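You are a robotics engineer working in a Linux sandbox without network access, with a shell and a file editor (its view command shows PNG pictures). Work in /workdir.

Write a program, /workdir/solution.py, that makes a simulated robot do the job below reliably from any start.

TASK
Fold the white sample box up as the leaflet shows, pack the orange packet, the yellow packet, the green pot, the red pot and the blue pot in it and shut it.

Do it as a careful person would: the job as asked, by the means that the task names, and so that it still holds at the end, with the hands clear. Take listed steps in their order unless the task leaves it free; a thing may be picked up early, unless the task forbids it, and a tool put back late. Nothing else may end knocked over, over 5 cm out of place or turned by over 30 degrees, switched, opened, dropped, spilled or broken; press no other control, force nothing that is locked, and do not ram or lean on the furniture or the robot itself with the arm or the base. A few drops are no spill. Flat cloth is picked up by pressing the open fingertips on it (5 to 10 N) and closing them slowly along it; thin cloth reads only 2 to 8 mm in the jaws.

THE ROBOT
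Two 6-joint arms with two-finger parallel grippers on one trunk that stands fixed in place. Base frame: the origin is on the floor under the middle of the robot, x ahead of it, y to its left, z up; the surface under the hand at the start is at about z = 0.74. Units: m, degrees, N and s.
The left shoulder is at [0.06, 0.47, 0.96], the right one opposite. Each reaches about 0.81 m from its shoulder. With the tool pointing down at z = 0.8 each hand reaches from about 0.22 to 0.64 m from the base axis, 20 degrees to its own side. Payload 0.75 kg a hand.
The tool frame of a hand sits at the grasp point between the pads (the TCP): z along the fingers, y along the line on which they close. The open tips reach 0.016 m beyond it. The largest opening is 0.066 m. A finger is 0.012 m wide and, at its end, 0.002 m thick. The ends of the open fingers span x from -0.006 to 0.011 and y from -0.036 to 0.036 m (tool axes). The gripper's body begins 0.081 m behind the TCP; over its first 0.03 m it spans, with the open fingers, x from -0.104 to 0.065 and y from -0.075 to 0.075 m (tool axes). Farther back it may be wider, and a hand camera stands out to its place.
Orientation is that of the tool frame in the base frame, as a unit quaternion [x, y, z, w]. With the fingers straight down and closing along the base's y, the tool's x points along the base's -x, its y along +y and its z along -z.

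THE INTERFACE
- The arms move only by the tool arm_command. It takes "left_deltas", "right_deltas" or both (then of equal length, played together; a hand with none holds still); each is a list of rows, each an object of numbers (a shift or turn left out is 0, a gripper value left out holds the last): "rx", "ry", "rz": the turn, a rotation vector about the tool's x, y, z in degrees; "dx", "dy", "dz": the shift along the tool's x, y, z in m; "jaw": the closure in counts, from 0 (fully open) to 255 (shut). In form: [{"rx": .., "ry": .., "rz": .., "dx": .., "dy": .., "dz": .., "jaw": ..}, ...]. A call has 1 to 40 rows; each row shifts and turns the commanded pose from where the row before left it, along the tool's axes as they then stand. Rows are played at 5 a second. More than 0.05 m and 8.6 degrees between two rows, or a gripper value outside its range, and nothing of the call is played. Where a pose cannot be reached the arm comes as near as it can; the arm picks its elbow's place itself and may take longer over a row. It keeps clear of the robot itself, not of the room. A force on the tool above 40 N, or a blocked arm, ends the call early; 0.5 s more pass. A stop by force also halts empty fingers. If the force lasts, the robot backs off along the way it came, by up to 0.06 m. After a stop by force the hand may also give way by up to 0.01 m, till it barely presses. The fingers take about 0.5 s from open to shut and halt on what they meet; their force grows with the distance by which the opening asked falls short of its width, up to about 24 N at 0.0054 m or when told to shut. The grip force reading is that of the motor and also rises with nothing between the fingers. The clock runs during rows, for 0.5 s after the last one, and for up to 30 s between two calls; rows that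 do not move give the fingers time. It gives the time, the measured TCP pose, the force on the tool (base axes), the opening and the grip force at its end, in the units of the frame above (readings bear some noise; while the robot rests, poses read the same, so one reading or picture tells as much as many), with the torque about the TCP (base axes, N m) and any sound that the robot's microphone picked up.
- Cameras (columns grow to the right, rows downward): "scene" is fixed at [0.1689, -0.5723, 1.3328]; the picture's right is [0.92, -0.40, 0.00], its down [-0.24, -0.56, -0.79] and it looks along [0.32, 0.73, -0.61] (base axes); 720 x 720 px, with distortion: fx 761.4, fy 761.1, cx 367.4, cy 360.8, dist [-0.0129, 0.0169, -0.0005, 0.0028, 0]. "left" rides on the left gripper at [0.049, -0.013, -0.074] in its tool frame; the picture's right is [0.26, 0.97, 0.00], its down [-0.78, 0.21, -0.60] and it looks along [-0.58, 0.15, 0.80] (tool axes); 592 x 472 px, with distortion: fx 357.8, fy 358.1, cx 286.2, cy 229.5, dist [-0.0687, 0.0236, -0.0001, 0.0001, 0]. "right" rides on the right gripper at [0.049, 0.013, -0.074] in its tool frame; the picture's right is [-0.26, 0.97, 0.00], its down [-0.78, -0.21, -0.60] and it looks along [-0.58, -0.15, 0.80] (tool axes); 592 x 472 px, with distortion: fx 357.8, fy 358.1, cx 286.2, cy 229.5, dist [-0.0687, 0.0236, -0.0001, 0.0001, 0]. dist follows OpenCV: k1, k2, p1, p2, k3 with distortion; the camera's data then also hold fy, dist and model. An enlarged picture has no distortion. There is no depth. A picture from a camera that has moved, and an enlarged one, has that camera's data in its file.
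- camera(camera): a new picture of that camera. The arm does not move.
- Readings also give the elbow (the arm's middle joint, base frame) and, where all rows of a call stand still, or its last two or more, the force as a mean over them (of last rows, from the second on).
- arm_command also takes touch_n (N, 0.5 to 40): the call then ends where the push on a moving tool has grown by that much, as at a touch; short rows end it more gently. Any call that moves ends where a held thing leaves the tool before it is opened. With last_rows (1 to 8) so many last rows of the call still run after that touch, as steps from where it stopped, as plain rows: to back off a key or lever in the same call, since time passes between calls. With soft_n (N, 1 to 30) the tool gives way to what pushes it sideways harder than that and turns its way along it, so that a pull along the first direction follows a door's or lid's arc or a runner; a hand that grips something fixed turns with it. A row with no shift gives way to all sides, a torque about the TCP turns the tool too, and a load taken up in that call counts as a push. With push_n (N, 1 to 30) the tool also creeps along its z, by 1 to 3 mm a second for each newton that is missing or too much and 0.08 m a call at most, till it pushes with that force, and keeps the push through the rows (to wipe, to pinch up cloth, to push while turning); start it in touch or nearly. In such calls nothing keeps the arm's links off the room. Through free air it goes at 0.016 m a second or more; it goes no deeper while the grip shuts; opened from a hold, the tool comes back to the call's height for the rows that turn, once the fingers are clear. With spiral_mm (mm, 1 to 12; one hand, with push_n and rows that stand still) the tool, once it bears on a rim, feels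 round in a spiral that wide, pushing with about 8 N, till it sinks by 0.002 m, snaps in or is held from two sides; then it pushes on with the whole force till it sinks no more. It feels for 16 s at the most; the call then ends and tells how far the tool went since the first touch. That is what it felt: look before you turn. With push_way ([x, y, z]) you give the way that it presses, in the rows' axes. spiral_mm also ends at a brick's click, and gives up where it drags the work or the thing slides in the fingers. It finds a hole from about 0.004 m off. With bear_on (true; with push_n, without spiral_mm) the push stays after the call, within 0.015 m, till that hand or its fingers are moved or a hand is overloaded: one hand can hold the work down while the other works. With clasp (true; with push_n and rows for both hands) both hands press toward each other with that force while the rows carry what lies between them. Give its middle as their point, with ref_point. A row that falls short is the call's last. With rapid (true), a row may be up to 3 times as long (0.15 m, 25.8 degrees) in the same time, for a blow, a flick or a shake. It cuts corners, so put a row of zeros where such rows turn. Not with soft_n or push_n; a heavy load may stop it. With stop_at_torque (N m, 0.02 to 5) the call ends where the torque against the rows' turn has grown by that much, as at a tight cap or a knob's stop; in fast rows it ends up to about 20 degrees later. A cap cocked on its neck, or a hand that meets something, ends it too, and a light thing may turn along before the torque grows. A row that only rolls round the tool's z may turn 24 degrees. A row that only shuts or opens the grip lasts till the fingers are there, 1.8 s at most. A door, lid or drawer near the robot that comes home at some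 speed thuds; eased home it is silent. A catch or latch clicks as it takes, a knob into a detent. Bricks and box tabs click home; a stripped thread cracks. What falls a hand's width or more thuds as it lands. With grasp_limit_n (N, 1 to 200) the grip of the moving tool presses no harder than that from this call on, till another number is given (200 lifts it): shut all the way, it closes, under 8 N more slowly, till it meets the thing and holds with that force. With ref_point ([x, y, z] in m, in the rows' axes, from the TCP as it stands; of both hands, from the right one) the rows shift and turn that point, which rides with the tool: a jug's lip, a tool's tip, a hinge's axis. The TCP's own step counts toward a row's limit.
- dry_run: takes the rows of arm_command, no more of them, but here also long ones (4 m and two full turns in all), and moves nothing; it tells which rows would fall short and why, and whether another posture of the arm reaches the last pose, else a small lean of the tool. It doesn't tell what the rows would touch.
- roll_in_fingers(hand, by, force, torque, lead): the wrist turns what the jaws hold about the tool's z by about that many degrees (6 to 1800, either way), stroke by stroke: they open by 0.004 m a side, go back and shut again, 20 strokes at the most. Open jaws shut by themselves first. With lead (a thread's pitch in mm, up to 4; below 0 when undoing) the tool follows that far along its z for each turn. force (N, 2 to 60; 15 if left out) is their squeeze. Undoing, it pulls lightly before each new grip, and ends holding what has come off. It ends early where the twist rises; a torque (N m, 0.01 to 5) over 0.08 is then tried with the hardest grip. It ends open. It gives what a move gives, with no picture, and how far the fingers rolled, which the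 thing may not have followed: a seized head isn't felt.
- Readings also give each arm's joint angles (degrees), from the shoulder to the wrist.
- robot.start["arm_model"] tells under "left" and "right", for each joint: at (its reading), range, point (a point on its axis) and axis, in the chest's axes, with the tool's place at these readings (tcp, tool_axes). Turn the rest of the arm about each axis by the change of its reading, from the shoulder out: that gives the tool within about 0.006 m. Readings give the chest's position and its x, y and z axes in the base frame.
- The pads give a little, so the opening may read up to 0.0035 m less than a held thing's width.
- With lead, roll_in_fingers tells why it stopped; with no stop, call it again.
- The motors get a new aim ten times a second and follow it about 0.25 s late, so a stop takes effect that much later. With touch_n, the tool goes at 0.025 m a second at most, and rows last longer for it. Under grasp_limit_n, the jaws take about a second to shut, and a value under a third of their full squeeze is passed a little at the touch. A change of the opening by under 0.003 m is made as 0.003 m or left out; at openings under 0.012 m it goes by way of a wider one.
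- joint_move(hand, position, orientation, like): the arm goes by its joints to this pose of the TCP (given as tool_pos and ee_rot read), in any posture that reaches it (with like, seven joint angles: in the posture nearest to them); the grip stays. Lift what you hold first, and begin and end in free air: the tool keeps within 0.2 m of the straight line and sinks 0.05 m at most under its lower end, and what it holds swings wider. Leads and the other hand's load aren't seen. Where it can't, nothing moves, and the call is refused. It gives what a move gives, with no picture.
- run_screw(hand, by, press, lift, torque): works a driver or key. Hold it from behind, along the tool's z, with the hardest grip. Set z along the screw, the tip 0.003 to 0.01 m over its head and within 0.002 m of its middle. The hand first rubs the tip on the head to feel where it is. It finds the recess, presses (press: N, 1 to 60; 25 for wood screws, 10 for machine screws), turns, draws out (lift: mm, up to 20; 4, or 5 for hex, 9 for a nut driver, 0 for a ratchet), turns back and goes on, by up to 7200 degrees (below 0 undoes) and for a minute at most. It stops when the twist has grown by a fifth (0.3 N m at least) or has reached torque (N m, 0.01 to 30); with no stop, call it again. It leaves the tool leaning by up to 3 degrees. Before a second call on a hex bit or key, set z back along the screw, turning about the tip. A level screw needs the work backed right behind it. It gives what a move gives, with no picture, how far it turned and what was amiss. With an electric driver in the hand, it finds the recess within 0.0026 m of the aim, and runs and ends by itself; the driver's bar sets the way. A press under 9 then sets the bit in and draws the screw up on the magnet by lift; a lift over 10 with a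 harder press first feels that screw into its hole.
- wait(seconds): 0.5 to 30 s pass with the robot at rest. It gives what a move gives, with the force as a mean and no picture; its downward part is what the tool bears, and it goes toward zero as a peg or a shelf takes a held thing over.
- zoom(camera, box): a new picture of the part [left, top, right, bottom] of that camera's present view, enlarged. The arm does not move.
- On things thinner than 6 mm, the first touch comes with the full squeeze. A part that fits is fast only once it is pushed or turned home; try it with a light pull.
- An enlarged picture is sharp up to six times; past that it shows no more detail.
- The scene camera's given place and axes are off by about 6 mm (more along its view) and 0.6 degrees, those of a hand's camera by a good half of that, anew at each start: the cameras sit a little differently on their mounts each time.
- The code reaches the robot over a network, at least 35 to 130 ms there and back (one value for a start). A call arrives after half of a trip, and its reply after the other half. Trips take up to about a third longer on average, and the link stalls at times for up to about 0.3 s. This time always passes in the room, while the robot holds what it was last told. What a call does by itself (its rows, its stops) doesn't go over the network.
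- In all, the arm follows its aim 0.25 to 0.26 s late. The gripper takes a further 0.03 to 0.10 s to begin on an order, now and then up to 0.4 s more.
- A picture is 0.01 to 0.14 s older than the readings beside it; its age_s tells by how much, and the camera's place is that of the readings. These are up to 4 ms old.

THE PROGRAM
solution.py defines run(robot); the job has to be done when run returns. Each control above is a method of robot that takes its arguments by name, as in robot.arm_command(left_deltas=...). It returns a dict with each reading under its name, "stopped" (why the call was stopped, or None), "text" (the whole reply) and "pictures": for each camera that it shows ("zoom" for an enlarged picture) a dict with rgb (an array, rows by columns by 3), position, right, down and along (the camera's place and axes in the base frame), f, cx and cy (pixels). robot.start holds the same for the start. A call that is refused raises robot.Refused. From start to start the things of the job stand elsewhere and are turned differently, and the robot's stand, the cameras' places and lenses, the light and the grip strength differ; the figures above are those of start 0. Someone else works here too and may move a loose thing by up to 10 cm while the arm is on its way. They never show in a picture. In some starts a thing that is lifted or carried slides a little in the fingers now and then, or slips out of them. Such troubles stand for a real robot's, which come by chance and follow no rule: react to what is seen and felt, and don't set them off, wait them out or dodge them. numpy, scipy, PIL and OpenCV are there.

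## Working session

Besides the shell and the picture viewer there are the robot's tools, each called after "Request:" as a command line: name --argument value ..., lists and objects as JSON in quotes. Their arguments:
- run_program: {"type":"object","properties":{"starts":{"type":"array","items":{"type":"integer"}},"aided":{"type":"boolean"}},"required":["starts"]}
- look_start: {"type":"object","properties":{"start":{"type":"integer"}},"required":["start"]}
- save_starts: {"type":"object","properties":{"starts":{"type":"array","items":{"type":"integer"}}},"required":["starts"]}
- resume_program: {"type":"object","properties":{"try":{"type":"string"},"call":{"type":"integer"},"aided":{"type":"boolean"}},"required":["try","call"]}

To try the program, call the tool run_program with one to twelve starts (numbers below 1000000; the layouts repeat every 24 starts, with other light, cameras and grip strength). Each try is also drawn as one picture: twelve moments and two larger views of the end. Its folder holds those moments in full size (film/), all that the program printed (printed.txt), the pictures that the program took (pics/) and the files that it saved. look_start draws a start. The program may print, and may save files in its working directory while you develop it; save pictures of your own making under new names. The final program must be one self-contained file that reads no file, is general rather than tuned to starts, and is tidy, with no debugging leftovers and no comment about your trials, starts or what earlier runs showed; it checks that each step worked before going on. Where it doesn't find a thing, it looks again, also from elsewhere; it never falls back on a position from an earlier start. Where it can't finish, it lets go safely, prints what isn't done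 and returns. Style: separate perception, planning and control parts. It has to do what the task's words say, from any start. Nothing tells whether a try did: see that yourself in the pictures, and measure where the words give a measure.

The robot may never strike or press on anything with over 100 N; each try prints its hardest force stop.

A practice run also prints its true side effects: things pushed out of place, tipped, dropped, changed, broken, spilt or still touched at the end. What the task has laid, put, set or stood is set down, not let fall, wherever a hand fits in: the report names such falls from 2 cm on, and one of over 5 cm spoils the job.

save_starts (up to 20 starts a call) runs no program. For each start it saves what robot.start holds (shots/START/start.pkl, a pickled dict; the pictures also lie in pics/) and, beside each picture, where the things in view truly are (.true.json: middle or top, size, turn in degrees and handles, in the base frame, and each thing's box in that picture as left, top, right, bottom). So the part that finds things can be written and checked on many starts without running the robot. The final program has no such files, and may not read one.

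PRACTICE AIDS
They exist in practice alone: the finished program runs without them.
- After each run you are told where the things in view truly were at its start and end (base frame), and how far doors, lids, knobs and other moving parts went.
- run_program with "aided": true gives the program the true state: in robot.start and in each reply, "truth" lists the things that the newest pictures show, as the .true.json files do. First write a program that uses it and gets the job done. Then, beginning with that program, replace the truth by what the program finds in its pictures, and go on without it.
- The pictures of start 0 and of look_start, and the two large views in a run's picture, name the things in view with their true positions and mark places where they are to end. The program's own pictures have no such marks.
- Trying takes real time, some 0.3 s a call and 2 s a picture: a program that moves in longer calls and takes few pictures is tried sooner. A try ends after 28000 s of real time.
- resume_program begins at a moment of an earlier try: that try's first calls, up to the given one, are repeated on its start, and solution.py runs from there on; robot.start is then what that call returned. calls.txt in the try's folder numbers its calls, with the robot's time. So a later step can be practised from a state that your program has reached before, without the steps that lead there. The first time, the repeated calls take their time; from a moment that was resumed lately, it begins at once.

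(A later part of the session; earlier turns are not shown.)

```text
Done: pack the packets and the pots.
Done: shut the lid.
The box is folded, packed and shut.

start 161: the program ran to its end; ended at 1799 s after 849 calls; force stops 0; side effects: none; picture: runs/106_start161/film.png
truly, at the start (base frame, m): white sample box middle [0.392, 0.061, 0.741], turned 167.0 degrees; orange packet middle [0.575, -0.054, 0.75], turned 46.0 degrees; white sample box inside top [0.392, 0.059, 0.743], turned 167.0 degrees; yellow packet middle [0.583, -0.213, 0.75], turned 13.0 degrees; green pot middle [0.6, 0.19, 0.75], turned -82.0 degrees; red pot middle [0.587, 0.1, 0.75], turned -52.0 degrees; blue pot middle [0.588, 0.025, 0.75], turned -94.0 degrees; white sample box lid middle [0.345, -0.14, 0.741], turned to 0.0 degrees (shut 90.0, open 0.0); white sample box left lid wing middle [0.456, -0.17, 0.741], turned to 0.0 degrees (shut 90.0, open 0.0); white sample box back wall middle [0.368, -0.042, 0.741], turned to -0.0 degrees (shut 90.0, open 0.0); white sample box lid flap middle [0.323, -0.234, 0.741], turned to 0.0 degrees (shut 90.0, open 0.0); white sample box left back ear middle [0.49, -0.071, 0.741], turned to 0.0 degrees (shut 90.0, open 0.0); white sample box right lid wing middle [0.232, -0.117, 0.741], turned to 0.0 degrees (shut 90.0, open 0.0); white sample box right front ear middle [0.295, 0.194, 0.741], turned to -0.0 degrees (shut 90.0, open 0.0); white sample box right back ear middle [0.246, -0.013, 0.741], turned to 0.0 degrees (shut 90.0, open 0.0); white sample box right side middle [0.27, 0.089, 0.741], turned to 0.0 degrees (shut 90.0, open 0.0)
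truly, at the end (base frame, m): white sample box middle [0.347, 0.048, 0.741], turned -179.0 degrees; white sample box inside top [0.347, 0.046, 0.743], turned -179.0 degrees; upright grey clip middle [0.425, -0.41, 0.753], turned -90.0 degrees; upright grey clip middle [0.425, -0.446, 0.753], turned -90.0 degrees; upright grey clip middle [0.425, -0.482, 0.753], turned -90.0 degrees; upright grey clip middle [0.425, -0.518, 0.753], turned -90.0 degrees; small red t-shirt middle [0.476, 0.505, 0.742], its own corners (two of the hem, then the upper outer ends) [[0.245, 0.338, 0.742], [0.245, 0.671, 0.742], [0.591, 0.757, 0.743], [0.591, 0.253, 0.743]], the middle of its top edge [0.679, 0.505, 0.742], 100% lying open; white sample box wall top middle [0.345, 0.126, 0.789], turned to 92.2 degrees (shut 90.0, open 0.0); white sample box front wall middle [0.345, 0.13, 0.766], turned to 89.4 degrees (shut 90.0, open 0.0); white sample box inner wall middle [0.345, 0.123, 0.766], turned to 86.9 degrees (shut 90.0, open 0.0); white sample box lid flap middle [0.345, 0.118, 0.763], turned to 84.7 degrees (shut 90.0, open 0.0); long sample strip middle [0.625, -0.41, 0.768], turned -90.0 degrees; short sample strip middle [0.612, -0.446, 0.762], turned -90.0 degrees; medium sample strip middle [0.617, -0.482, 0.765], turned -90.0 degrees; long sample strip middle [0.625, -0.518, 0.768], turned -90.0 degrees; white sample box lid middle [0.347, 0.041, 0.786], turned to 94.9 degrees (shut 90.0, open 0.0)
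truly, parts that move: white sample box lid turns from 90 (shut) to 0 (open) degrees: 0 at the start, -0.2 to 95 on the way, 94.9 at the end; white sample box left lid wing turns from 90 (shut) to 0 (open) degrees: 0 at the start, 0 to 158.6 on the way, 93.1 at the end; white sample box back wall turns from 90 (shut) to 0 (open) degrees: -0 at the start, -1.2 to 90.5 on the way, 87.5 at the end; white sample box lid flap turns from 90 (shut) to 0 (open) degrees: 0 at the start, 0 to 118.3 on the way, 84.7 at the end; white sample box left back ear turns from 90 (shut) to 0 (open) degrees: 0 at the start, -3.9 to 147.4 on the way, 89.4 at the end; white sample box right lid wing turns from 90 (shut) to 0 (open) degrees: 0 at the start, 0 to 153.9 on the way, 89.4 at the end; white sample box right front ear turns from 90 (shut) to 0 (open) degrees: -0 at the start, -5.8 to 120.8 on the way, 89.6 at the end; white sample box right back ear turns from 90 (shut) to 0 (open) degrees: 0 at the start, -5.8 to 150.4 on the way, 89.4 at the end
Done: find the blank.
Done: fold up the far side.
Done: make room.
Done: fold up the near side.
Done: fold in the back ears.
Done: fold in the front ears.
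Done: fold and lock the front wall.
Done: fold up the wings and the flap.
Done: draw the box near.
Done: pack the packets and the pots.
Done: shut the lid.
The box is folded, packed and shut.

start 162: the program ran to its end; ended at 1831 s after 872 calls; force stops 1, the hardest at 43 N; side effects: none; picture: runs/106_start162/film.png
truly, at the start (base frame, m): white sample box middle [0.351, 0.049, 0.741], turned 147.0 degrees; orange packet middle [0.527, -0.123, 0.75], turned -34.0 degrees; white sample box inside top [0.35, 0.048, 0.743], turned 147.0 degrees; yellow packet middle [0.568, -0.237, 0.75], turned -180.0 degrees; green pot middle [0.526, 0.22, 0.75], turned -93.0 degrees; red pot middle [0.59, 0.128, 0.75], turned -94.0 degrees; white sample box front wall middle [0.408, 0.138, 0.741], turned to -0.0 degrees (shut 90.0, open 0.0); white sample box wall top middle [0.423, 0.161, 0.741], turned to -0.0 degrees (shut 90.0, open 0.0); white sample box inner wall middle [0.438, 0.184, 0.741], turned to -0.0 degrees (shut 90.0, open 0.0); white sample box right front ear middle [0.304, 0.207, 0.741], turned to -0.0 degrees (shut 90.0, open 0.0); white sample box left lid wing middle [0.335, -0.189, 0.741], turned to 0.0 degrees (shut 90.0, open 0.0); white sample box right side middle [0.245, 0.117, 0.741], turned to 0.0 degrees (shut 90.0, open 0.0); white sample box left back ear middle [0.4, -0.107, 0.741], turned to 0.0 degrees (shut 90.0, open 0.0); white sample box left front ear middle [0.515, 0.072, 0.741], turned to -0.0 degrees (shut 90.0, open 0.0); white sample box lid middle [0.24, -0.125, 0.741], turned to -0.0 degrees (shut 90.0, open 0.0); white sample box left side middle [0.457, -0.019, 0.741], turned to 0.0 degrees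 (shut 90.0, open 0.0)
truly, at the end (base frame, m): white sample box inside top [0.351, 0.062, 0.743], turned 180.0 degrees; upright grey clip middle [0.425, -0.41, 0.753], turned -90.0 degrees; upright grey clip middle [0.425, -0.446, 0.753], turned -90.0 degrees; upright grey clip middle [0.425, -0.482, 0.753], turned -90.0 degrees; upright grey clip middle [0.425, -0.518, 0.753], turned -90.0 degrees; small red t-shirt middle [0.476, 0.505, 0.742], its own corners (two of the hem, then the upper outer ends) [[0.244, 0.339, 0.742], [0.244, 0.672, 0.742], [0.591, 0.758, 0.743], [0.591, 0.253, 0.743]], the middle of its top edge [0.679, 0.505, 0.742], 100% lying open; white sample box wall top middle [0.351, 0.142, 0.789], turned to 94.9 degrees (shut 90.0, open 0.0); white sample box front wall middle [0.351, 0.146, 0.766], turned to 89.4 degrees (shut 90.0, open 0.0); white sample box inner wall middle [0.351, 0.139, 0.765], turned to 84.2 degrees (shut 90.0, open 0.0); white sample box lid flap middle [0.351, 0.134, 0.763], turned to 84.7 degrees (shut 90.0, open 0.0); long sample strip middle [0.625, -0.41, 0.768], turned -90.0 degrees; short sample strip middle [0.612, -0.446, 0.762], turned -90.0 degrees; medium sample strip middle [0.617, -0.482, 0.765], turned -90.0 degrees; long sample strip middle [0.625, -0.518, 0.768], turned -90.0 degrees; white sample box lid middle [0.351, 0.057, 0.786], turned to 94.9 degrees (shut 90.0, open 0.0); white sample box right side middle [0.249, 0.065, 0.766], turned to 89.8 degrees (shut 90.0, open 0.0)
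truly, parts that move: white sample box front wall turns from 90 (shut) to 0 (open) degrees: -0 at the start, -0.1 to 90.7 on the way, 89.4 at the end; white sample box wall top turns from 90 (shut) to 0 (open) degrees: -0 at the start, -0 to 103.2 on the way, 94.9 at the end; white sample box inner wall turns from 90 (shut) to 0 (open) degrees: -0 at the start, -1.2 to 109.4 on the way, 84.2 at the end; white sample box right front ear turns from 90 (shut) to 0 (open) degrees: -0 at the start, -6.2 to 123.1 on the way, 89.6 at the end; white sample box left lid wing turns from 90 (shut) to 0 (open) degrees: 0 at the start, 0 to 156.9 on the way, 92.5 at the end; white sample box right side turns from 90 (shut) to 0 (open) degrees: 0 at the start, 0 to 137.5 on the way, 89.8 at the end; white sample box left back ear turns from 90 (shut) to 0 (open) degrees: 0 at the start, -27.9 to 148.5 on the way, 89.4 at the end; white sample box left front ear turns from 90 (shut) to 0 (open) degrees: -0 at the start, -27.9 to 123.3 on the way, 89.6 at the end
Done: find the blank.
Done: fold up the far side.
Done: make room.
Setback: stopped in row 18 (left hand): the force on the tool passed its limit at 43 N (the readings are from after the stop); the commanded pose is now the measured one.
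Done: fold up the near side.
Done: fold in the back ears.
Done: fold in the front ears.
Done: fold and lock the front wall.
Done: fold up the wings and the flap.
Done: draw the box near.
Done: pack the packets and the pots.
Done: shut the lid.
The box is folded, packed and shut.

start 163: the program ran to its end; ended at 1712 s after 817 calls; force stops 0; side effects: none; picture: runs/106_start163/film.png
truly, at the start (base frame, m): white sample box middle [0.379, 0.109, 0.741], turned 150.0 degrees; orange packet middle [0.56, -0.015, 0.75], turned -75.0 degrees; white sample box inside top [0.378, 0.107, 0.743], turned 150.0 degrees; yellow packet middle [0.582, -0.131, 0.75], turned 11.0 degrees; green pot middle [0.599, 0.26, 0.75], turned -79.0 degrees; red pot middle [0.6, 0.158, 0.75], turned -102.0 degrees; blue pot middle [0.602, 0.058, 0.75], turned -87.0 degrees; white sample box inner wall middle [0.459, 0.247, 0.741], turned to -0.0 degrees (shut 90.0, open 0.0); white sample box wall top middle [0.446, 0.224, 0.741], turned to -0.0 degrees (shut 90.0, open 0.0); white sample box front wall middle [0.432, 0.2, 0.741], turned to -0.0 degrees (shut 90.0, open 0.0); white sample box right front ear middle [0.324, 0.265, 0.741], turned to -0.0 degrees (shut 90.0, open 0.0); white sample box lid middle [0.275, -0.069, 0.741], turned to -0.0 degrees (shut 90.0, open 0.0); white sample box back wall middle [0.325, 0.017, 0.741], turned to -0.0 degrees (shut 90.0, open 0.0); white sample box lid flap middle [0.226, -0.152, 0.741], turned to 0.0 degrees (shut 90.0, open 0.0); white sample box left lid wing middle [0.373, -0.13, 0.741], turned to 0.0 degrees (shut 90.0, open 0.0); white sample box right side middle [0.27, 0.172, 0.741], turned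 to 0.0 degrees (shut 90.0, open 0.0)
truly, at the end (base frame, m): white sample box inside top [0.349, 0.09, 0.743], turned -179.0 degrees; upright grey clip middle [0.425, -0.396, 0.753], turned -90.0 degrees; upright grey clip middle [0.425, -0.36, 0.753], turned -90.0 degrees; upright grey clip middle [0.425, -0.432, 0.753], turned -90.0 degrees; upright grey clip middle [0.425, -0.468, 0.753], turned -90.0 degrees; white sample box wall top middle [0.347, 0.17, 0.789], turned to 90.7 degrees (shut 90.0, open 0.0); white sample box front wall middle [0.347, 0.173, 0.766], turned to 89.4 degrees (shut 90.0, open 0.0); white sample box inner wall middle [0.347, 0.166, 0.766], turned to 88.4 degrees (shut 90.0, open 0.0); white sample box lid flap middle [0.347, 0.162, 0.769], turned to 86.9 degrees (shut 90.0, open 0.0); small red t-shirt middle [0.476, 0.555, 0.742], its own corners (two of the hem, then the upper outer ends) [[0.245, 0.388, 0.742], [0.245, 0.721, 0.742], [0.591, 0.807, 0.743], [0.591, 0.303, 0.743]], the middle of its top edge [0.679, 0.555, 0.742], 100% lying open; long sample strip middle [0.625, -0.36, 0.768], turned -90.0 degrees; short sample strip middle [0.612, -0.396, 0.762], turned -90.0 degrees; medium sample strip middle [0.617, -0.432, 0.765], turned -90.0 degrees; long sample strip middle [0.625, -0.468, 0.768], turned -90.0 degrees; white sample box lid middle [0.349, 0.085, 0.789], turned to 92.7 degrees (shut 90.0, open 0.0); white sample box right lid wing middle [0.253, 0.085, 0.771], turned to 92.6 degrees (shut 90.0, open 0.0)
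truly, parts that move: white sample box inner wall turns from 90 (shut) to 0 (open) degrees: -0 at the start, -1.2 to 109.1 on the way, 88.4 at the end; white sample box wall top turns from 90 (shut) to 0 (open) degrees: -0 at the start, -0 to 101.2 on the way, 90.7 at the end; white sample box front wall turns from 90 (shut) to 0 (open) degrees: -0 at the start, -0.1 to 90.7 on the way, 89.4 at the end; white sample box right front ear turns from 90 (shut) to 0 (open) degrees: -0 at the start, -5.1 to 124.7 on the way, 89.6 at the end; white sample box lid turns from 90 (shut) to 0 (open) degrees: -0 at the start, -0.2 to 94 on the way, 92.7 at the end; white sample box back wall turns from 90 (shut) to 0 (open) degrees: -0 at the start, -1.2 to 90.7 on the way, 87.4 at the end; white sample box lid flap turns from 90 (shut) to 0 (open) degrees: 0 at the start, 0 to 122.3 on the way, 86.9 at the end; white sample box left lid wing turns from 90 (shut) to 0 (open) degrees: 0 at the start, 0 to 151.4 on the way, 90.1 at the end
Done: find the blank.
Done: fold up the far side.
Done: make room.
Done: fold up the near side.
Done: fold in the back ears.
Done: fold in the front ears.
Done: fold and lock the front wall.
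Done: fold up the wings and the flap.
Done: draw the box near.
Done: pack the packets and the pots.
Done: shut the lid.
The box is folded, packed and shut.

start 164: the program ran to its end; ended at 1795 s after 836 calls; force stops 0; side effects: none; picture: runs/106_start164/film.png
truly, at the start (base frame, m): white sample box middle [0.38, 0.14, 0.741], turned 156.0 degrees; orange packet middle [0.566, 0.033, 0.75], turned -103.0 degrees; white sample box inside top [0.379, 0.138, 0.743], turned 156.0 degrees; yellow packet middle [0.592, -0.062, 0.75], turned -19.0 degrees; green pot middle [0.586, 0.279, 0.75], turned 177.0 degrees; red pot middle [0.6, 0.208, 0.75], turned -102.0 degrees; blue pot middle [0.598, 0.136, 0.75], turned -91.0 degrees; white sample box left lid wing middle [0.401, -0.098, 0.741], turned to 0.0 degrees (shut 90.0, open 0.0); white sample box lid middle [0.296, -0.049, 0.741], turned to 0.0 degrees (shut 90.0, open 0.0); white sample box lid flap middle [0.257, -0.136, 0.741], turned to 0.0 degrees (shut 90.0, open 0.0); white sample box front wall middle [0.423, 0.237, 0.741], turned to -0.0 degrees (shut 90.0, open 0.0); white sample box wall top middle [0.434, 0.262, 0.741], turned to -0.0 degrees (shut 90.0, open 0.0); white sample box inner wall middle [0.444, 0.286, 0.741], turned to -0.0 degrees (shut 90.0, open 0.0); white sample box back wall middle [0.337, 0.043, 0.741], turned to -0.0 degrees (shut 90.0, open 0.0); white sample box left back ear middle [0.452, -0.007, 0.741], turned to 0.0 degrees (shut 90.0, open 0.0); white sample box right front ear middle [0.308, 0.289, 0.741], turned to -0.0 degrees (shut 90.0, open 0.0)
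truly, at the end (base frame, m): white sample box inside top [0.357, 0.084, 0.743], turned -179.0 degrees; upright grey clip middle [0.425, -0.382, 0.753], turned -90.0 degrees; upright grey clip middle [0.425, -0.418, 0.753], turned -90.0 degrees; upright grey clip middle [0.425, -0.346, 0.753], turned -90.0 degrees; upright grey clip middle [0.425, -0.31, 0.753], turned -90.0 degrees; white sample box wall top middle [0.356, 0.164, 0.789], turned to 94.9 degrees (shut 90.0, open 0.0); white sample box front wall middle [0.356, 0.167, 0.766], turned to 89.4 degrees (shut 90.0, open 0.0); white sample box inner wall middle [0.356, 0.16, 0.765], turned to 84.2 degrees (shut 90.0, open 0.0); white sample box lid flap middle [0.356, 0.155, 0.763], turned to 84.7 degrees (shut 90.0, open 0.0); small red t-shirt middle [0.476, 0.605, 0.742], its own corners (two of the hem, then the upper outer ends) [[0.245, 0.438, 0.742], [0.245, 0.771, 0.742], [0.591, 0.857, 0.743], [0.591, 0.353, 0.743]], the middle of its top edge [0.679, 0.605, 0.742], 100% lying open; medium sample strip middle [0.617, -0.382, 0.765], turned -90.0 degrees; long sample strip middle [0.625, -0.418, 0.768], turned -90.0 degrees; short sample strip middle [0.612, -0.346, 0.762], turned -90.0 degrees; long sample strip middle [0.625, -0.31, 0.768], turned -90.0 degrees; white sample box lid middle [0.357, 0.078, 0.786], turned to 94.9 degrees (shut 90.0, open 0.0); white sample box left side middle [0.458, 0.086, 0.766], turned to 89.8 degrees (shut 90.0, open 0.0)
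truly, parts that move: white sample box left lid wing turns from 90 (shut) to 0 (open) degrees: 0 at the start, 0 to 157.6 on the way, 93.6 at the end; white sample box lid turns from 90 (shut) to 0 (open) degrees: 0 at the start, -0.2 to 94.9 on the way, 94.9 at the end; white sample box lid flap turns from 90 (shut) to 0 (open) degrees: 0 at the start, 0 to 118.5 on the way, 84.7 at the end; white sample box front wall turns from 90 (shut) to 0 (open) degrees: -0 at the start, -0.1 to 90.5 on the way, 89.4 at the end; white sample box wall top turns from 90 (shut) to 0 (open) degrees: -0 at the start, -0 to 100.9 on the way, 94.9 at the end; white sample box inner wall turns from 90 (shut) to 0 (open) degrees: -0 at the start, -1.2 to 109.7 on the way, 84.2 at the end; white sample box back wall turns from 90 (shut) to 0 (open) degrees: -0 at the start, -1.7 to 90.6 on the way, 87.5 at the end; white sample box left back ear turns from 90 (shut) to 0 (open) degrees: 0 at the start, -7.2 to 145.4 on the way, 89.4 at the end
Done: find the blank.
Done: fold up the far side.
Done: make room.
Done: fold up the near side.
Done: fold in the back ears.
Done: fold in the front ears.
Done: fold and lock the front wall.
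Done: fold up the wings and the flap.
Done: draw the box near.
Done: pack the packets and the pots.
Done: shut the lid.
The box is folded, packed and shut.

start 165: the program ran to its end; ended at 1899 s after 957 calls; force stops 0; side effects: none; picture: runs/106_start165/film.png
truly, at the start (base frame, m): white sample box middle [0.311, -0.069, 0.741], turned 144.0 degrees; orange packet middle [0.505, -0.167, 0.75], turned 13.0 degrees; white sample box inside top [0.31, -0.07, 0.743], turned 144.0 degrees; yellow packet middle [0.526, -0.285, 0.75], turned 125.0 degrees; green pot middle [0.504, 0.138, 0.75], turned -106.0 degrees; red pot middle [0.541, 0.044, 0.75], turned -96.0 degrees; blue pot middle [0.553, -0.097, 0.75], turned -89.0 degrees; white sample box left back ear middle [0.35, -0.228, 0.741], turned to 0.0 degrees (shut 90.0, open 0.0); white sample box wall top middle [0.39, 0.039, 0.741], turned to -0.0 degrees (shut 90.0, open 0.0); white sample box inner wall middle [0.406, 0.06, 0.741], turned to -0.0 degrees (shut 90.0, open 0.0); white sample box right front ear middle [0.273, 0.092, 0.741], turned to -0.0 degrees (shut 90.0, open 0.0); white sample box front wall middle [0.374, 0.017, 0.741], turned to -0.0 degrees (shut 90.0, open 0.0); white sample box left side middle [0.412, -0.143, 0.741], turned to 0.0 degrees (shut 90.0, open 0.0); white sample box left lid wing middle [0.28, -0.306, 0.741], turned to 0.0 degrees (shut 90.0, open 0.0); white sample box right side middle [0.21, 0.006, 0.741], turned to 0.0 degrees (shut 90.0, open 0.0); white sample box back wall middle [0.249, -0.154, 0.741], turned to -0.0 degrees (shut 90.0, open 0.0)
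truly, at the end (base frame, m): white sample box inside top [0.355, 0.018, 0.743], turned 178.0 degrees; upright grey clip middle [0.375, -0.46, 0.753], turned -90.0 degrees; small red t-shirt middle [0.426, 0.455, 0.742], its own corners (two of the hem, then the upper outer ends) [[0.195, 0.288, 0.742], [0.195, 0.621, 0.742], [0.541, 0.707, 0.743], [0.541, 0.203, 0.743]], the middle of its top edge [0.629, 0.455, 0.742], 100% lying open; upright grey clip middle [0.375, -0.496, 0.753], turned -90.0 degrees; upright grey clip middle [0.375, -0.532, 0.753], turned -90.0 degrees; upright grey clip middle [0.375, -0.568, 0.753], turned -90.0 degrees; long sample strip middle [0.575, -0.46, 0.768], turned -90.0 degrees; short sample strip middle [0.562, -0.496, 0.762], turned -90.0 degrees; medium sample strip middle [0.567, -0.532, 0.765], turned -90.0 degrees; white sample box wall top middle [0.357, 0.098, 0.789], turned to 94.9 degrees (shut 90.0, open 0.0); white sample box front wall middle [0.357, 0.101, 0.766], turned to 89.4 degrees (shut 90.0, open 0.0); long sample strip middle [0.575, -0.568, 0.768], turned -90.0 degrees; white sample box inner wall middle [0.357, 0.094, 0.765], turned to 84.2 degrees (shut 90.0, open 0.0); white sample box lid flap middle [0.357, 0.089, 0.763], turned to 84.7 degrees (shut 90.0, open 0.0); white sample box back wall middle [0.353, -0.063, 0.766], turned to 87.5 degrees (shut 90.0, open 0.0)
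truly, parts that move: white sample box left back ear turns from 90 (shut) to 0 (open) degrees: 0 at the start, -23 to 149.8 on the way, 89.4 at the end; white sample box wall top turns from 90 (shut) to 0 (open) degrees: -0 at the start, -0 to 103 on the way, 94.9 at the end; white sample box inner wall turns from 90 (shut) to 0 (open) degrees: -0 at the start, -1.2 to 109.4 on the way, 84.2 at the end; white sample box right front ear turns from 90 (shut) to 0 (open) degrees: -0 at the start, -3.3 to 123.6 on the way, 89.6 at the end; white sample box front wall turns from 90 (shut) to 0 (open) degrees: -0 at the start, -0.1 to 90.5 on the way, 89.4 at the end; white sample box left side turns from 90 (shut) to 0 (open) degrees: 0 at the start, 0 to 145 on the way, 89.8 at the end; white sample box left lid wing turns from 90 (shut) to 0 (open) degrees: 0 at the start, 0 to 161.2 on the way, 95.1 at the end; white sample box right side turns from 90 (shut) to 0 (open) degrees: 0 at the start, 0 to 136.1 on the way, 89.8 at the end
Done: find the blank.
Done: fold up the far side.
Done: make room.
Done: fold up the near side.
Done: fold in the back ears.
Done: fold in the front ears.
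Done: fold and lock the front wall.
Done: fold up the wings and the flap.
Done: draw the box near.
Done: pack the packets and the pots.
Done: shut the lid.
The box is folded, packed and shut.

start 166: the program ran to its end; ended at 1838 s after 892 calls; force stops 0; side effects: none; picture: runs/106_start166/film.png
truly, at the start (base frame, m): white sample box middle [0.313, 0.007, 0.741], turned 153.0 degrees; orange packet middle [0.537, -0.053, 0.75], turned -83.0 degrees; white sample box inside top [0.312, 0.005, 0.743], turned 153.0 degrees; yellow packet middle [0.455, -0.161, 0.75], turned 111.0 degrees; green pot middle [0.443, 0.223, 0.75], turned -111.0 degrees; red pot middle [0.522, 0.187, 0.75], turned -126.0 degrees; blue pot middle [0.543, 0.047, 0.75], turned -93.0 degrees; white sample box inner wall middle [0.386, 0.149, 0.741], turned to 0.0 degrees (shut 90.0, open 0.0); white sample box wall top middle [0.374, 0.125, 0.741], turned to -0.0 degrees (shut 90.0, open 0.0); white sample box front wall middle [0.362, 0.101, 0.741], turned to -0.0 degrees (shut 90.0, open 0.0); white sample box right front ear middle [0.251, 0.16, 0.741], turned to -0.0 degrees (shut 90.0, open 0.0); white sample box left back ear middle [0.376, -0.144, 0.741], turned to 0.0 degrees (shut 90.0, open 0.0); white sample box left front ear middle [0.474, 0.045, 0.741], turned to -0.0 degrees (shut 90.0, open 0.0); white sample box back wall middle [0.264, -0.087, 0.741], turned to -0.0 degrees (shut 90.0, open 0.0); white sample box left lid wing middle [0.319, -0.232, 0.741], turned to 0.0 degrees (shut 90.0, open 0.0); white sample box lid middle [0.218, -0.176, 0.741], turned to -0.0 degrees (shut 90.0, open 0.0)
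truly, at the end (base frame, m): white sample box middle [0.349, 0.013, 0.741], turned -179.0 degrees; white sample box inside top [0.349, 0.011, 0.743], turned -179.0 degrees; upright grey clip middle [0.375, -0.396, 0.753], turned -90.0 degrees; upright grey clip middle [0.375, -0.36, 0.753], turned -90.0 degrees; upright grey clip middle [0.375, -0.432, 0.753], turned -90.0 degrees; upright grey clip middle [0.375, -0.468, 0.753], turned -90.0 degrees; small red t-shirt middle [0.426, 0.555, 0.742], its own corners (two of the hem, then the upper outer ends) [[0.195, 0.388, 0.742], [0.195, 0.721, 0.742], [0.541, 0.807, 0.743], [0.541, 0.303, 0.743]], the middle of its top edge [0.629, 0.555, 0.742], 100% lying open; long sample strip middle [0.575, -0.36, 0.768], turned -90.0 degrees; short sample strip middle [0.562, -0.396, 0.762], turned -90.0 degrees; medium sample strip middle [0.567, -0.432, 0.765], turned -90.0 degrees; long sample strip middle [0.575, -0.468, 0.768], turned -90.0 degrees; white sample box wall top middle [0.348, 0.091, 0.789], turned to 92.5 degrees (shut 90.0, open 0.0); white sample box front wall middle [0.348, 0.095, 0.766], turned to 89.4 degrees (shut 90.0, open 0.0); white sample box inner wall middle [0.348, 0.087, 0.766], turned to 86.7 degrees (shut 90.0, open 0.0); white sample box back wall middle [0.351, -0.07, 0.766], turned to 87.4 degrees (shut 90.0, open 0.0); white sample box lid flap middle [0.348, 0.083, 0.767], turned to 86.2 degrees (shut 90.0, open 0.0)
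truly, parts that move: white sample box inner wall turns from 90 (shut) to 0 (open) degrees: 0 at the start, -0.6 to 106.3 on the way, 86.7 at the end; white sample box wall top turns from 90 (shut) to 0 (open) degrees: -0 at the start, -0 to 103.7 on the way, 92.5 at the end; white sample box front wall turns from 90 (shut) to 0 (open) degrees: -0 at the start, -0.1 to 90.8 on the way, 89.4 at the end; white sample box right front ear turns from 90 (shut) to 0 (open) degrees: -0 at the start, -7.5 to 121.4 on the way, 89.6 at the end; white sample box left back ear turns from 90 (shut) to 0 (open) degrees: 0 at the start, -5.5 to 151.1 on the way, 89.4 at the end; white sample box left front ear turns from 90 (shut) to 0 (open) degrees: -0 at the start, -5.6 to 122.4 on the way, 89.6 at the end; white sample box back wall turns from 90 (shut) to 0 (open) degrees: -0 at the start, -1.3 to 90.6 on the way, 87.4 at the end; white sample box left lid wing turns from 90 (shut) to 0 (open) degrees: 0 at the start, 0 to 151.9 on the way, 90.1 at the end
Done: find the blank.
Done: fold up the far side.
Done: make room.
Done: fold up the near side.
Done: fold in the back ears.
Done: fold in the front ears.
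Done: fold and lock the front wall.
Done: fold up the wings and the flap.
Done: draw the box near.
Done: pack the packets and the pots.
Done: shut the lid.
The box is folded, packed and shut.

start 167: the program ran to its end; ended at 1900 s after 949 calls; force stops 0; side effects: none; picture: runs/106_start167/film.png
truly, at the start (base frame, m): white sample box middle [0.338, 0.108, 0.741], turned -176.0 degrees; orange packet middle [0.546, -0.102, 0.75], turned -90.0 degrees; white sample box inside top [0.338, 0.106, 0.743], turned -176.0 degrees; yellow packet middle [0.55, -0.235, 0.75], turned 5.0 degrees; green pot middle [0.53, 0.193, 0.75], turned -74.0 degrees; red pot middle [0.538, 0.106, 0.75], turned -106.0 degrees; blue pot middle [0.527, 0.009, 0.75], turned 170.0 degrees; white sample box front wall middle [0.331, 0.213, 0.741], turned to -0.0 degrees (shut 90.0, open 0.0); white sample box wall top middle [0.329, 0.24, 0.741], turned to -0.0 degrees (shut 90.0, open 0.0); white sample box left front ear middle [0.456, 0.223, 0.741], turned to -0.0 degrees (shut 90.0, open 0.0); white sample box inner wall middle [0.327, 0.267, 0.741], turned to -0.0 degrees (shut 90.0, open 0.0); white sample box left side middle [0.463, 0.116, 0.741], turned to 0.0 degrees (shut 90.0, open 0.0); white sample box right front ear middle [0.205, 0.206, 0.741], turned to -0.0 degrees (shut 90.0, open 0.0); white sample box right side middle [0.213, 0.099, 0.741], turned to 0.0 degrees (shut 90.0, open 0.0); white sample box back wall middle [0.345, 0.002, 0.741], turned to -0.0 degrees (shut 90.0, open 0.0); white sample box left back ear middle [0.471, 0.011, 0.741], turned to 0.0 degrees (shut 90.0, open 0.0)
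truly, at the end (base frame, m): white sample box inside top [0.354, 0.09, 0.743], turned 180.0 degrees; upright grey clip middle [0.375, -0.41, 0.753], turned -90.0 degrees; upright grey clip middle [0.375, -0.446, 0.753], turned -90.0 degrees; upright grey clip middle [0.375, -0.482, 0.753], turned -90.0 degrees; upright grey clip middle [0.375, -0.518, 0.753], turned -90.0 degrees; small red t-shirt middle [0.426, 0.505, 0.742], its own corners (two of the hem, then the upper outer ends) [[0.194, 0.339, 0.742], [0.194, 0.672, 0.742], [0.541, 0.758, 0.742], [0.541, 0.253, 0.742]], the middle of its top edge [0.629, 0.505, 0.742], 100% lying open; white sample box wall top middle [0.354, 0.17, 0.789], turned to 91.3 degrees (shut 90.0, open 0.0); white sample box front wall middle [0.354, 0.174, 0.766], turned to 89.4 degrees (shut 90.0, open 0.0); white sample box inner wall middle [0.354, 0.167, 0.766], turned to 87.9 degrees (shut 90.0, open 0.0); white sample box lid flap middle [0.354, 0.162, 0.765], turned to 85.5 degrees (shut 90.0, open 0.0); long sample strip middle [0.575, -0.41, 0.768], turned -90.0 degrees; short sample strip middle [0.562, -0.446, 0.762], turned -90.0 degrees; medium sample strip middle [0.567, -0.482, 0.765], turned -90.0 degrees; long sample strip middle [0.575, -0.518, 0.768], turned -90.0 degrees; white sample box lid middle [0.354, 0.085, 0.787], turned to 94.2 degrees (shut 90.0, open 0.0); white sample box right side middle [0.252, 0.092, 0.766], turned to 89.6 degrees (shut 90.0, open 0.0)
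truly, parts that move: white sample box front wall turns from 90 (shut) to 0 (open) degrees: -0 at the start, -0.1 to 90.6 on the way, 89.4 at the end; white sample box wall top turns from 90 (shut) to 0 (open) degrees: -0 at the start, -0 to 102 on the way, 91.3 at the end; white sample box left front ear turns from 90 (shut) to 0 (open) degrees: -0 at the start, -4.6 to 125.4 on the way, 89.6 at the end; white sample box inner wall turns from 90 (shut) to 0 (open) degrees: -0 at the start, -1.1 to 108.2 on the way, 87.9 at the end; white sample box left side turns from 90 (shut) to 0 (open) degrees: 0 at the start, 0 to 136.7 on the way, 89.6 at the end; white sample box right front ear turns from 90 (shut) to 0 (open) degrees: -0 at the start, -7.9 to 120.5 on the way, 89.6 at the end; white sample box right side turns from 90 (shut) to 0 (open) degrees: 0 at the start, 0 to 138.3 on the way, 89.6 at the end; white sample box back wall turns from 90 (shut) to 0 (open) degrees: -0 at the start, -1.2 to 90.6 on the way, 87.5 at the end
Done: find the blank.
Done: fold up the far side.
Done: make room.
Done: fold up the near side.
Done: fold in the back ears.
Done: fold in the front ears.
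Done: fold and lock the front wall.
Done: fold up the wings and the flap.
Done: draw the box near.
Done: pack the packets and the pots.
Done: shut the lid.
The box is folded, packed and shut.
```

```bash
cd /workdir && ls runs/106_start156 runs/106_start156/film && ls runs/106_start156/pics | tail -30 && ls dev | head -60 && grep -liE "slip|left the tool|drop|thud" runs/106_start*/printed.txt runs/106_start*/calls.txt; cmp solution.py dev/final_v2.py && echo SAME
```

```text
runs/106_start156:
calls.txt
film
film.png
pics
printed.txt
solution.py

runs/106_start156/film:
00_0s.png
01_57s.png
02_114s.png
03_205s.png
04_320s.png
05_497s.png
06_744s.png
07_923s.png
08_1138s.png
09_1481s.png
10_1827s.png
11_2157s.png
915_left.json
915_left.png
917_left.json
917_left.png
920_right.json
920_right.png
922_right.json
922_right.png
925_left.json
925_left.png
930_left.json
930_left.png
942_left.json
942_left.png
945_right.json
945_right.png
947_right.json
947_right.png
964_left.json
964_left.png
966_left.json
966_left.png
969_left.json
969_left.png
984_left.json
984_left.png
987_right.json
987_right.png
992_right.json
992_right.png
base.py
cal.py
ctl.py
e1.py
e10.py
e11.py
e12.py
e13.py
e2.py
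e3.py
e4.py
e5.py
e6.py
e7.py
e8.py
e9.py
ed.py
ends.py
final_v1.py
final_v2.py
fit16.pkl
glare.py
layouts.pkl
lg.py
mk.sh
mkx.sh
mosaic.npy
pl.py
pp.py
pr.py
reach.py
sheet.py
sm.sh
sv.py
t1.py
t2.py
t3.py
t4.py
t5.py
t6.py
t7.py
tk.sh
tv.py
util.py
vis.py
vo.py
x1.py
SAME
```

View /workdir/runs/106_start167/film.png

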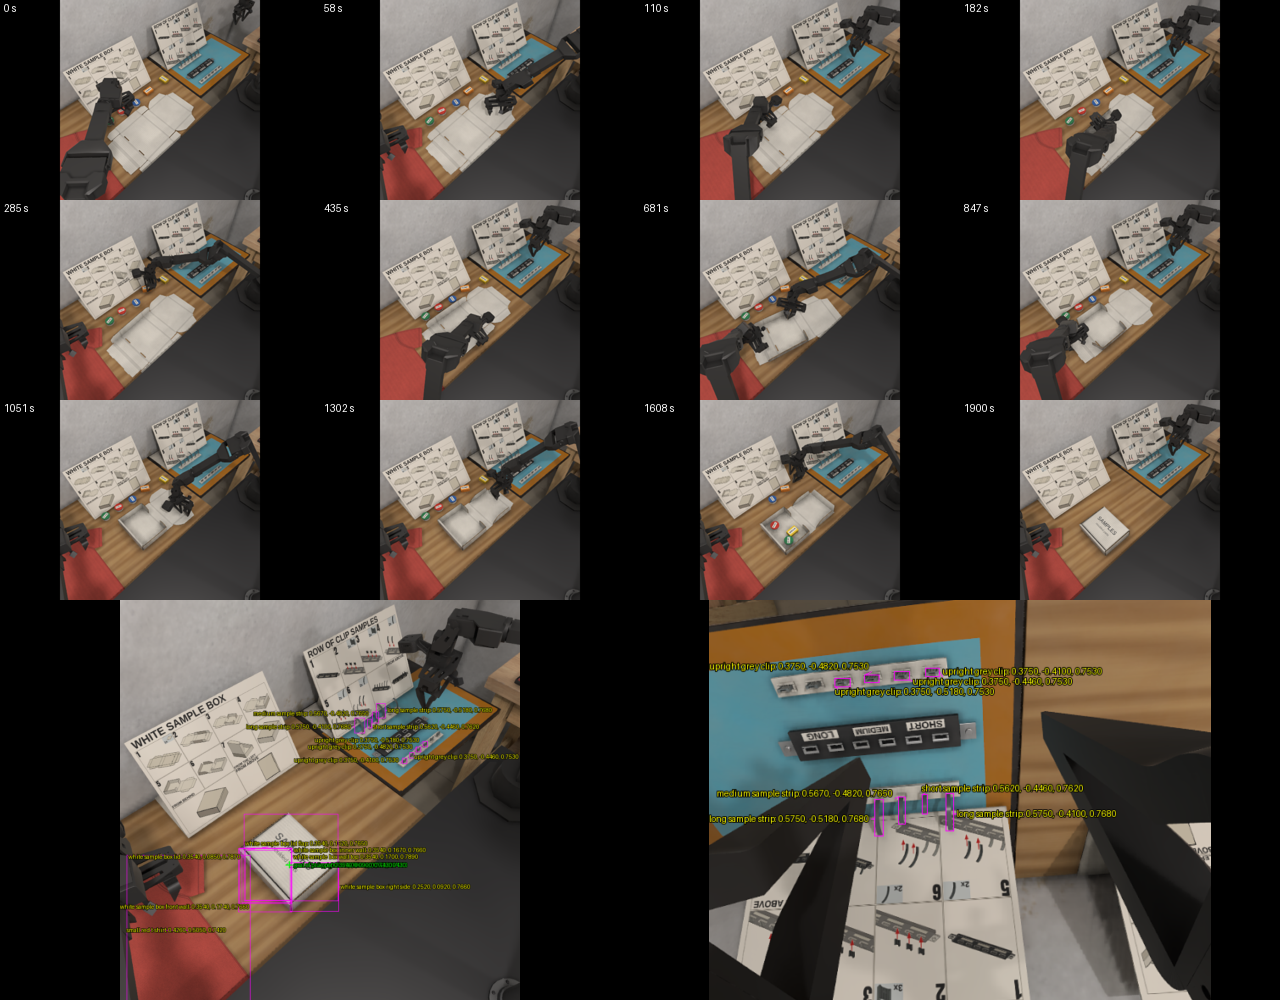

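```bash
cd /workdir && cat dev/ends.py; (timeout 200 python3 dev/ends.py 106 || true); ls -la ends_106* 2>/dev/null
```

```text
import sys,glob,os,cv2,numpy as np,re
tiles=[]
for d in sorted(glob.glob('/workdir/runs/%s_start*'%sys.argv[1]),key=lambda d:int(d.split('start')[-1])):
    pics=sorted((int(os.path.basename(f).split('_')[0]),f) for f in glob.glob(d+'/pics/*.png') if 'scene' not in f)
    k=len(pics)-1
    if 'Stopped' in open(d+'/printed.txt').read(): continue
    while 'left' in pics[k][1]: k-=1
    while 'right' in pics[k][1]: k-=1
    pair=np.hstack([cv2.resize(cv2.imread(pics[i][1]),(296,236),interpolation=cv2.INTER_AREA) for i in (k,-1)])
    cv2.putText(pair,d.split('start')[-1],(4,22),0,0.8,(0,255,255),2); tiles.append(pair)
while len(tiles)%3: tiles.append(tiles[0]*0)
cv2.imwrite('/workdir/ends_%s.jpg'%sys.argv[1],np.vstack([np.hstack(tiles[i:i+3]) for i in range(0,len(tiles),3)]),[1,90])
-rw-r--r-- 1 agent agent 428752 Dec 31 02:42 ends_106.jpg
```

View /workdir/ends_106.jpg

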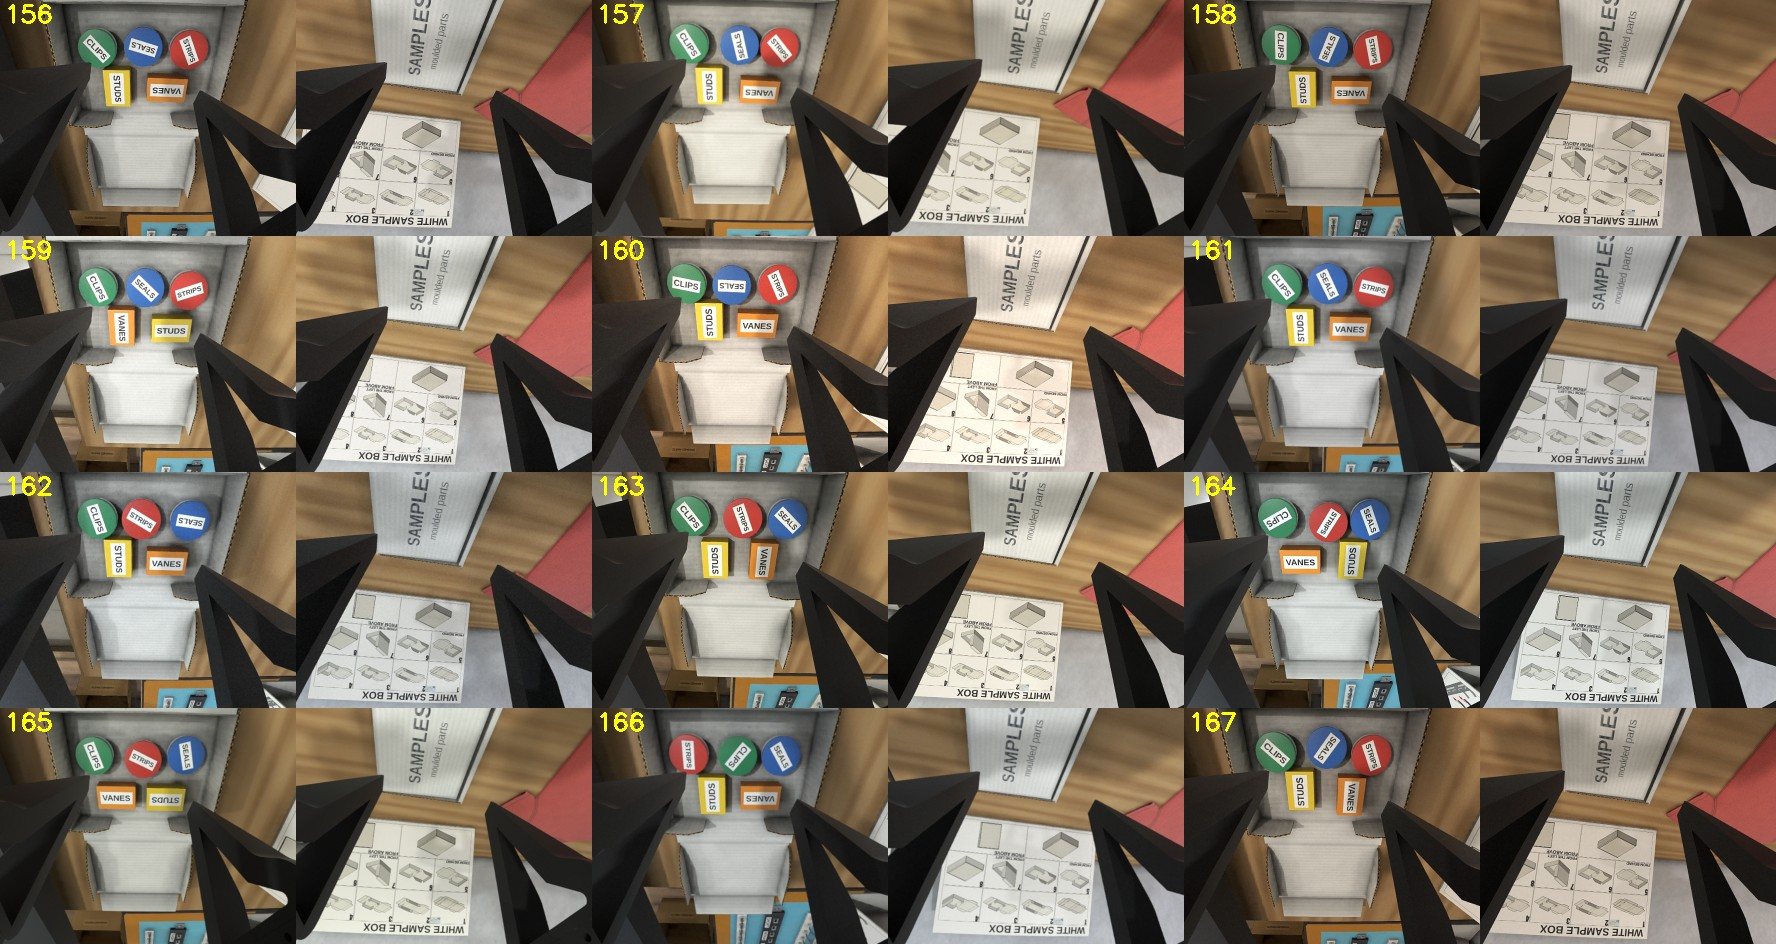

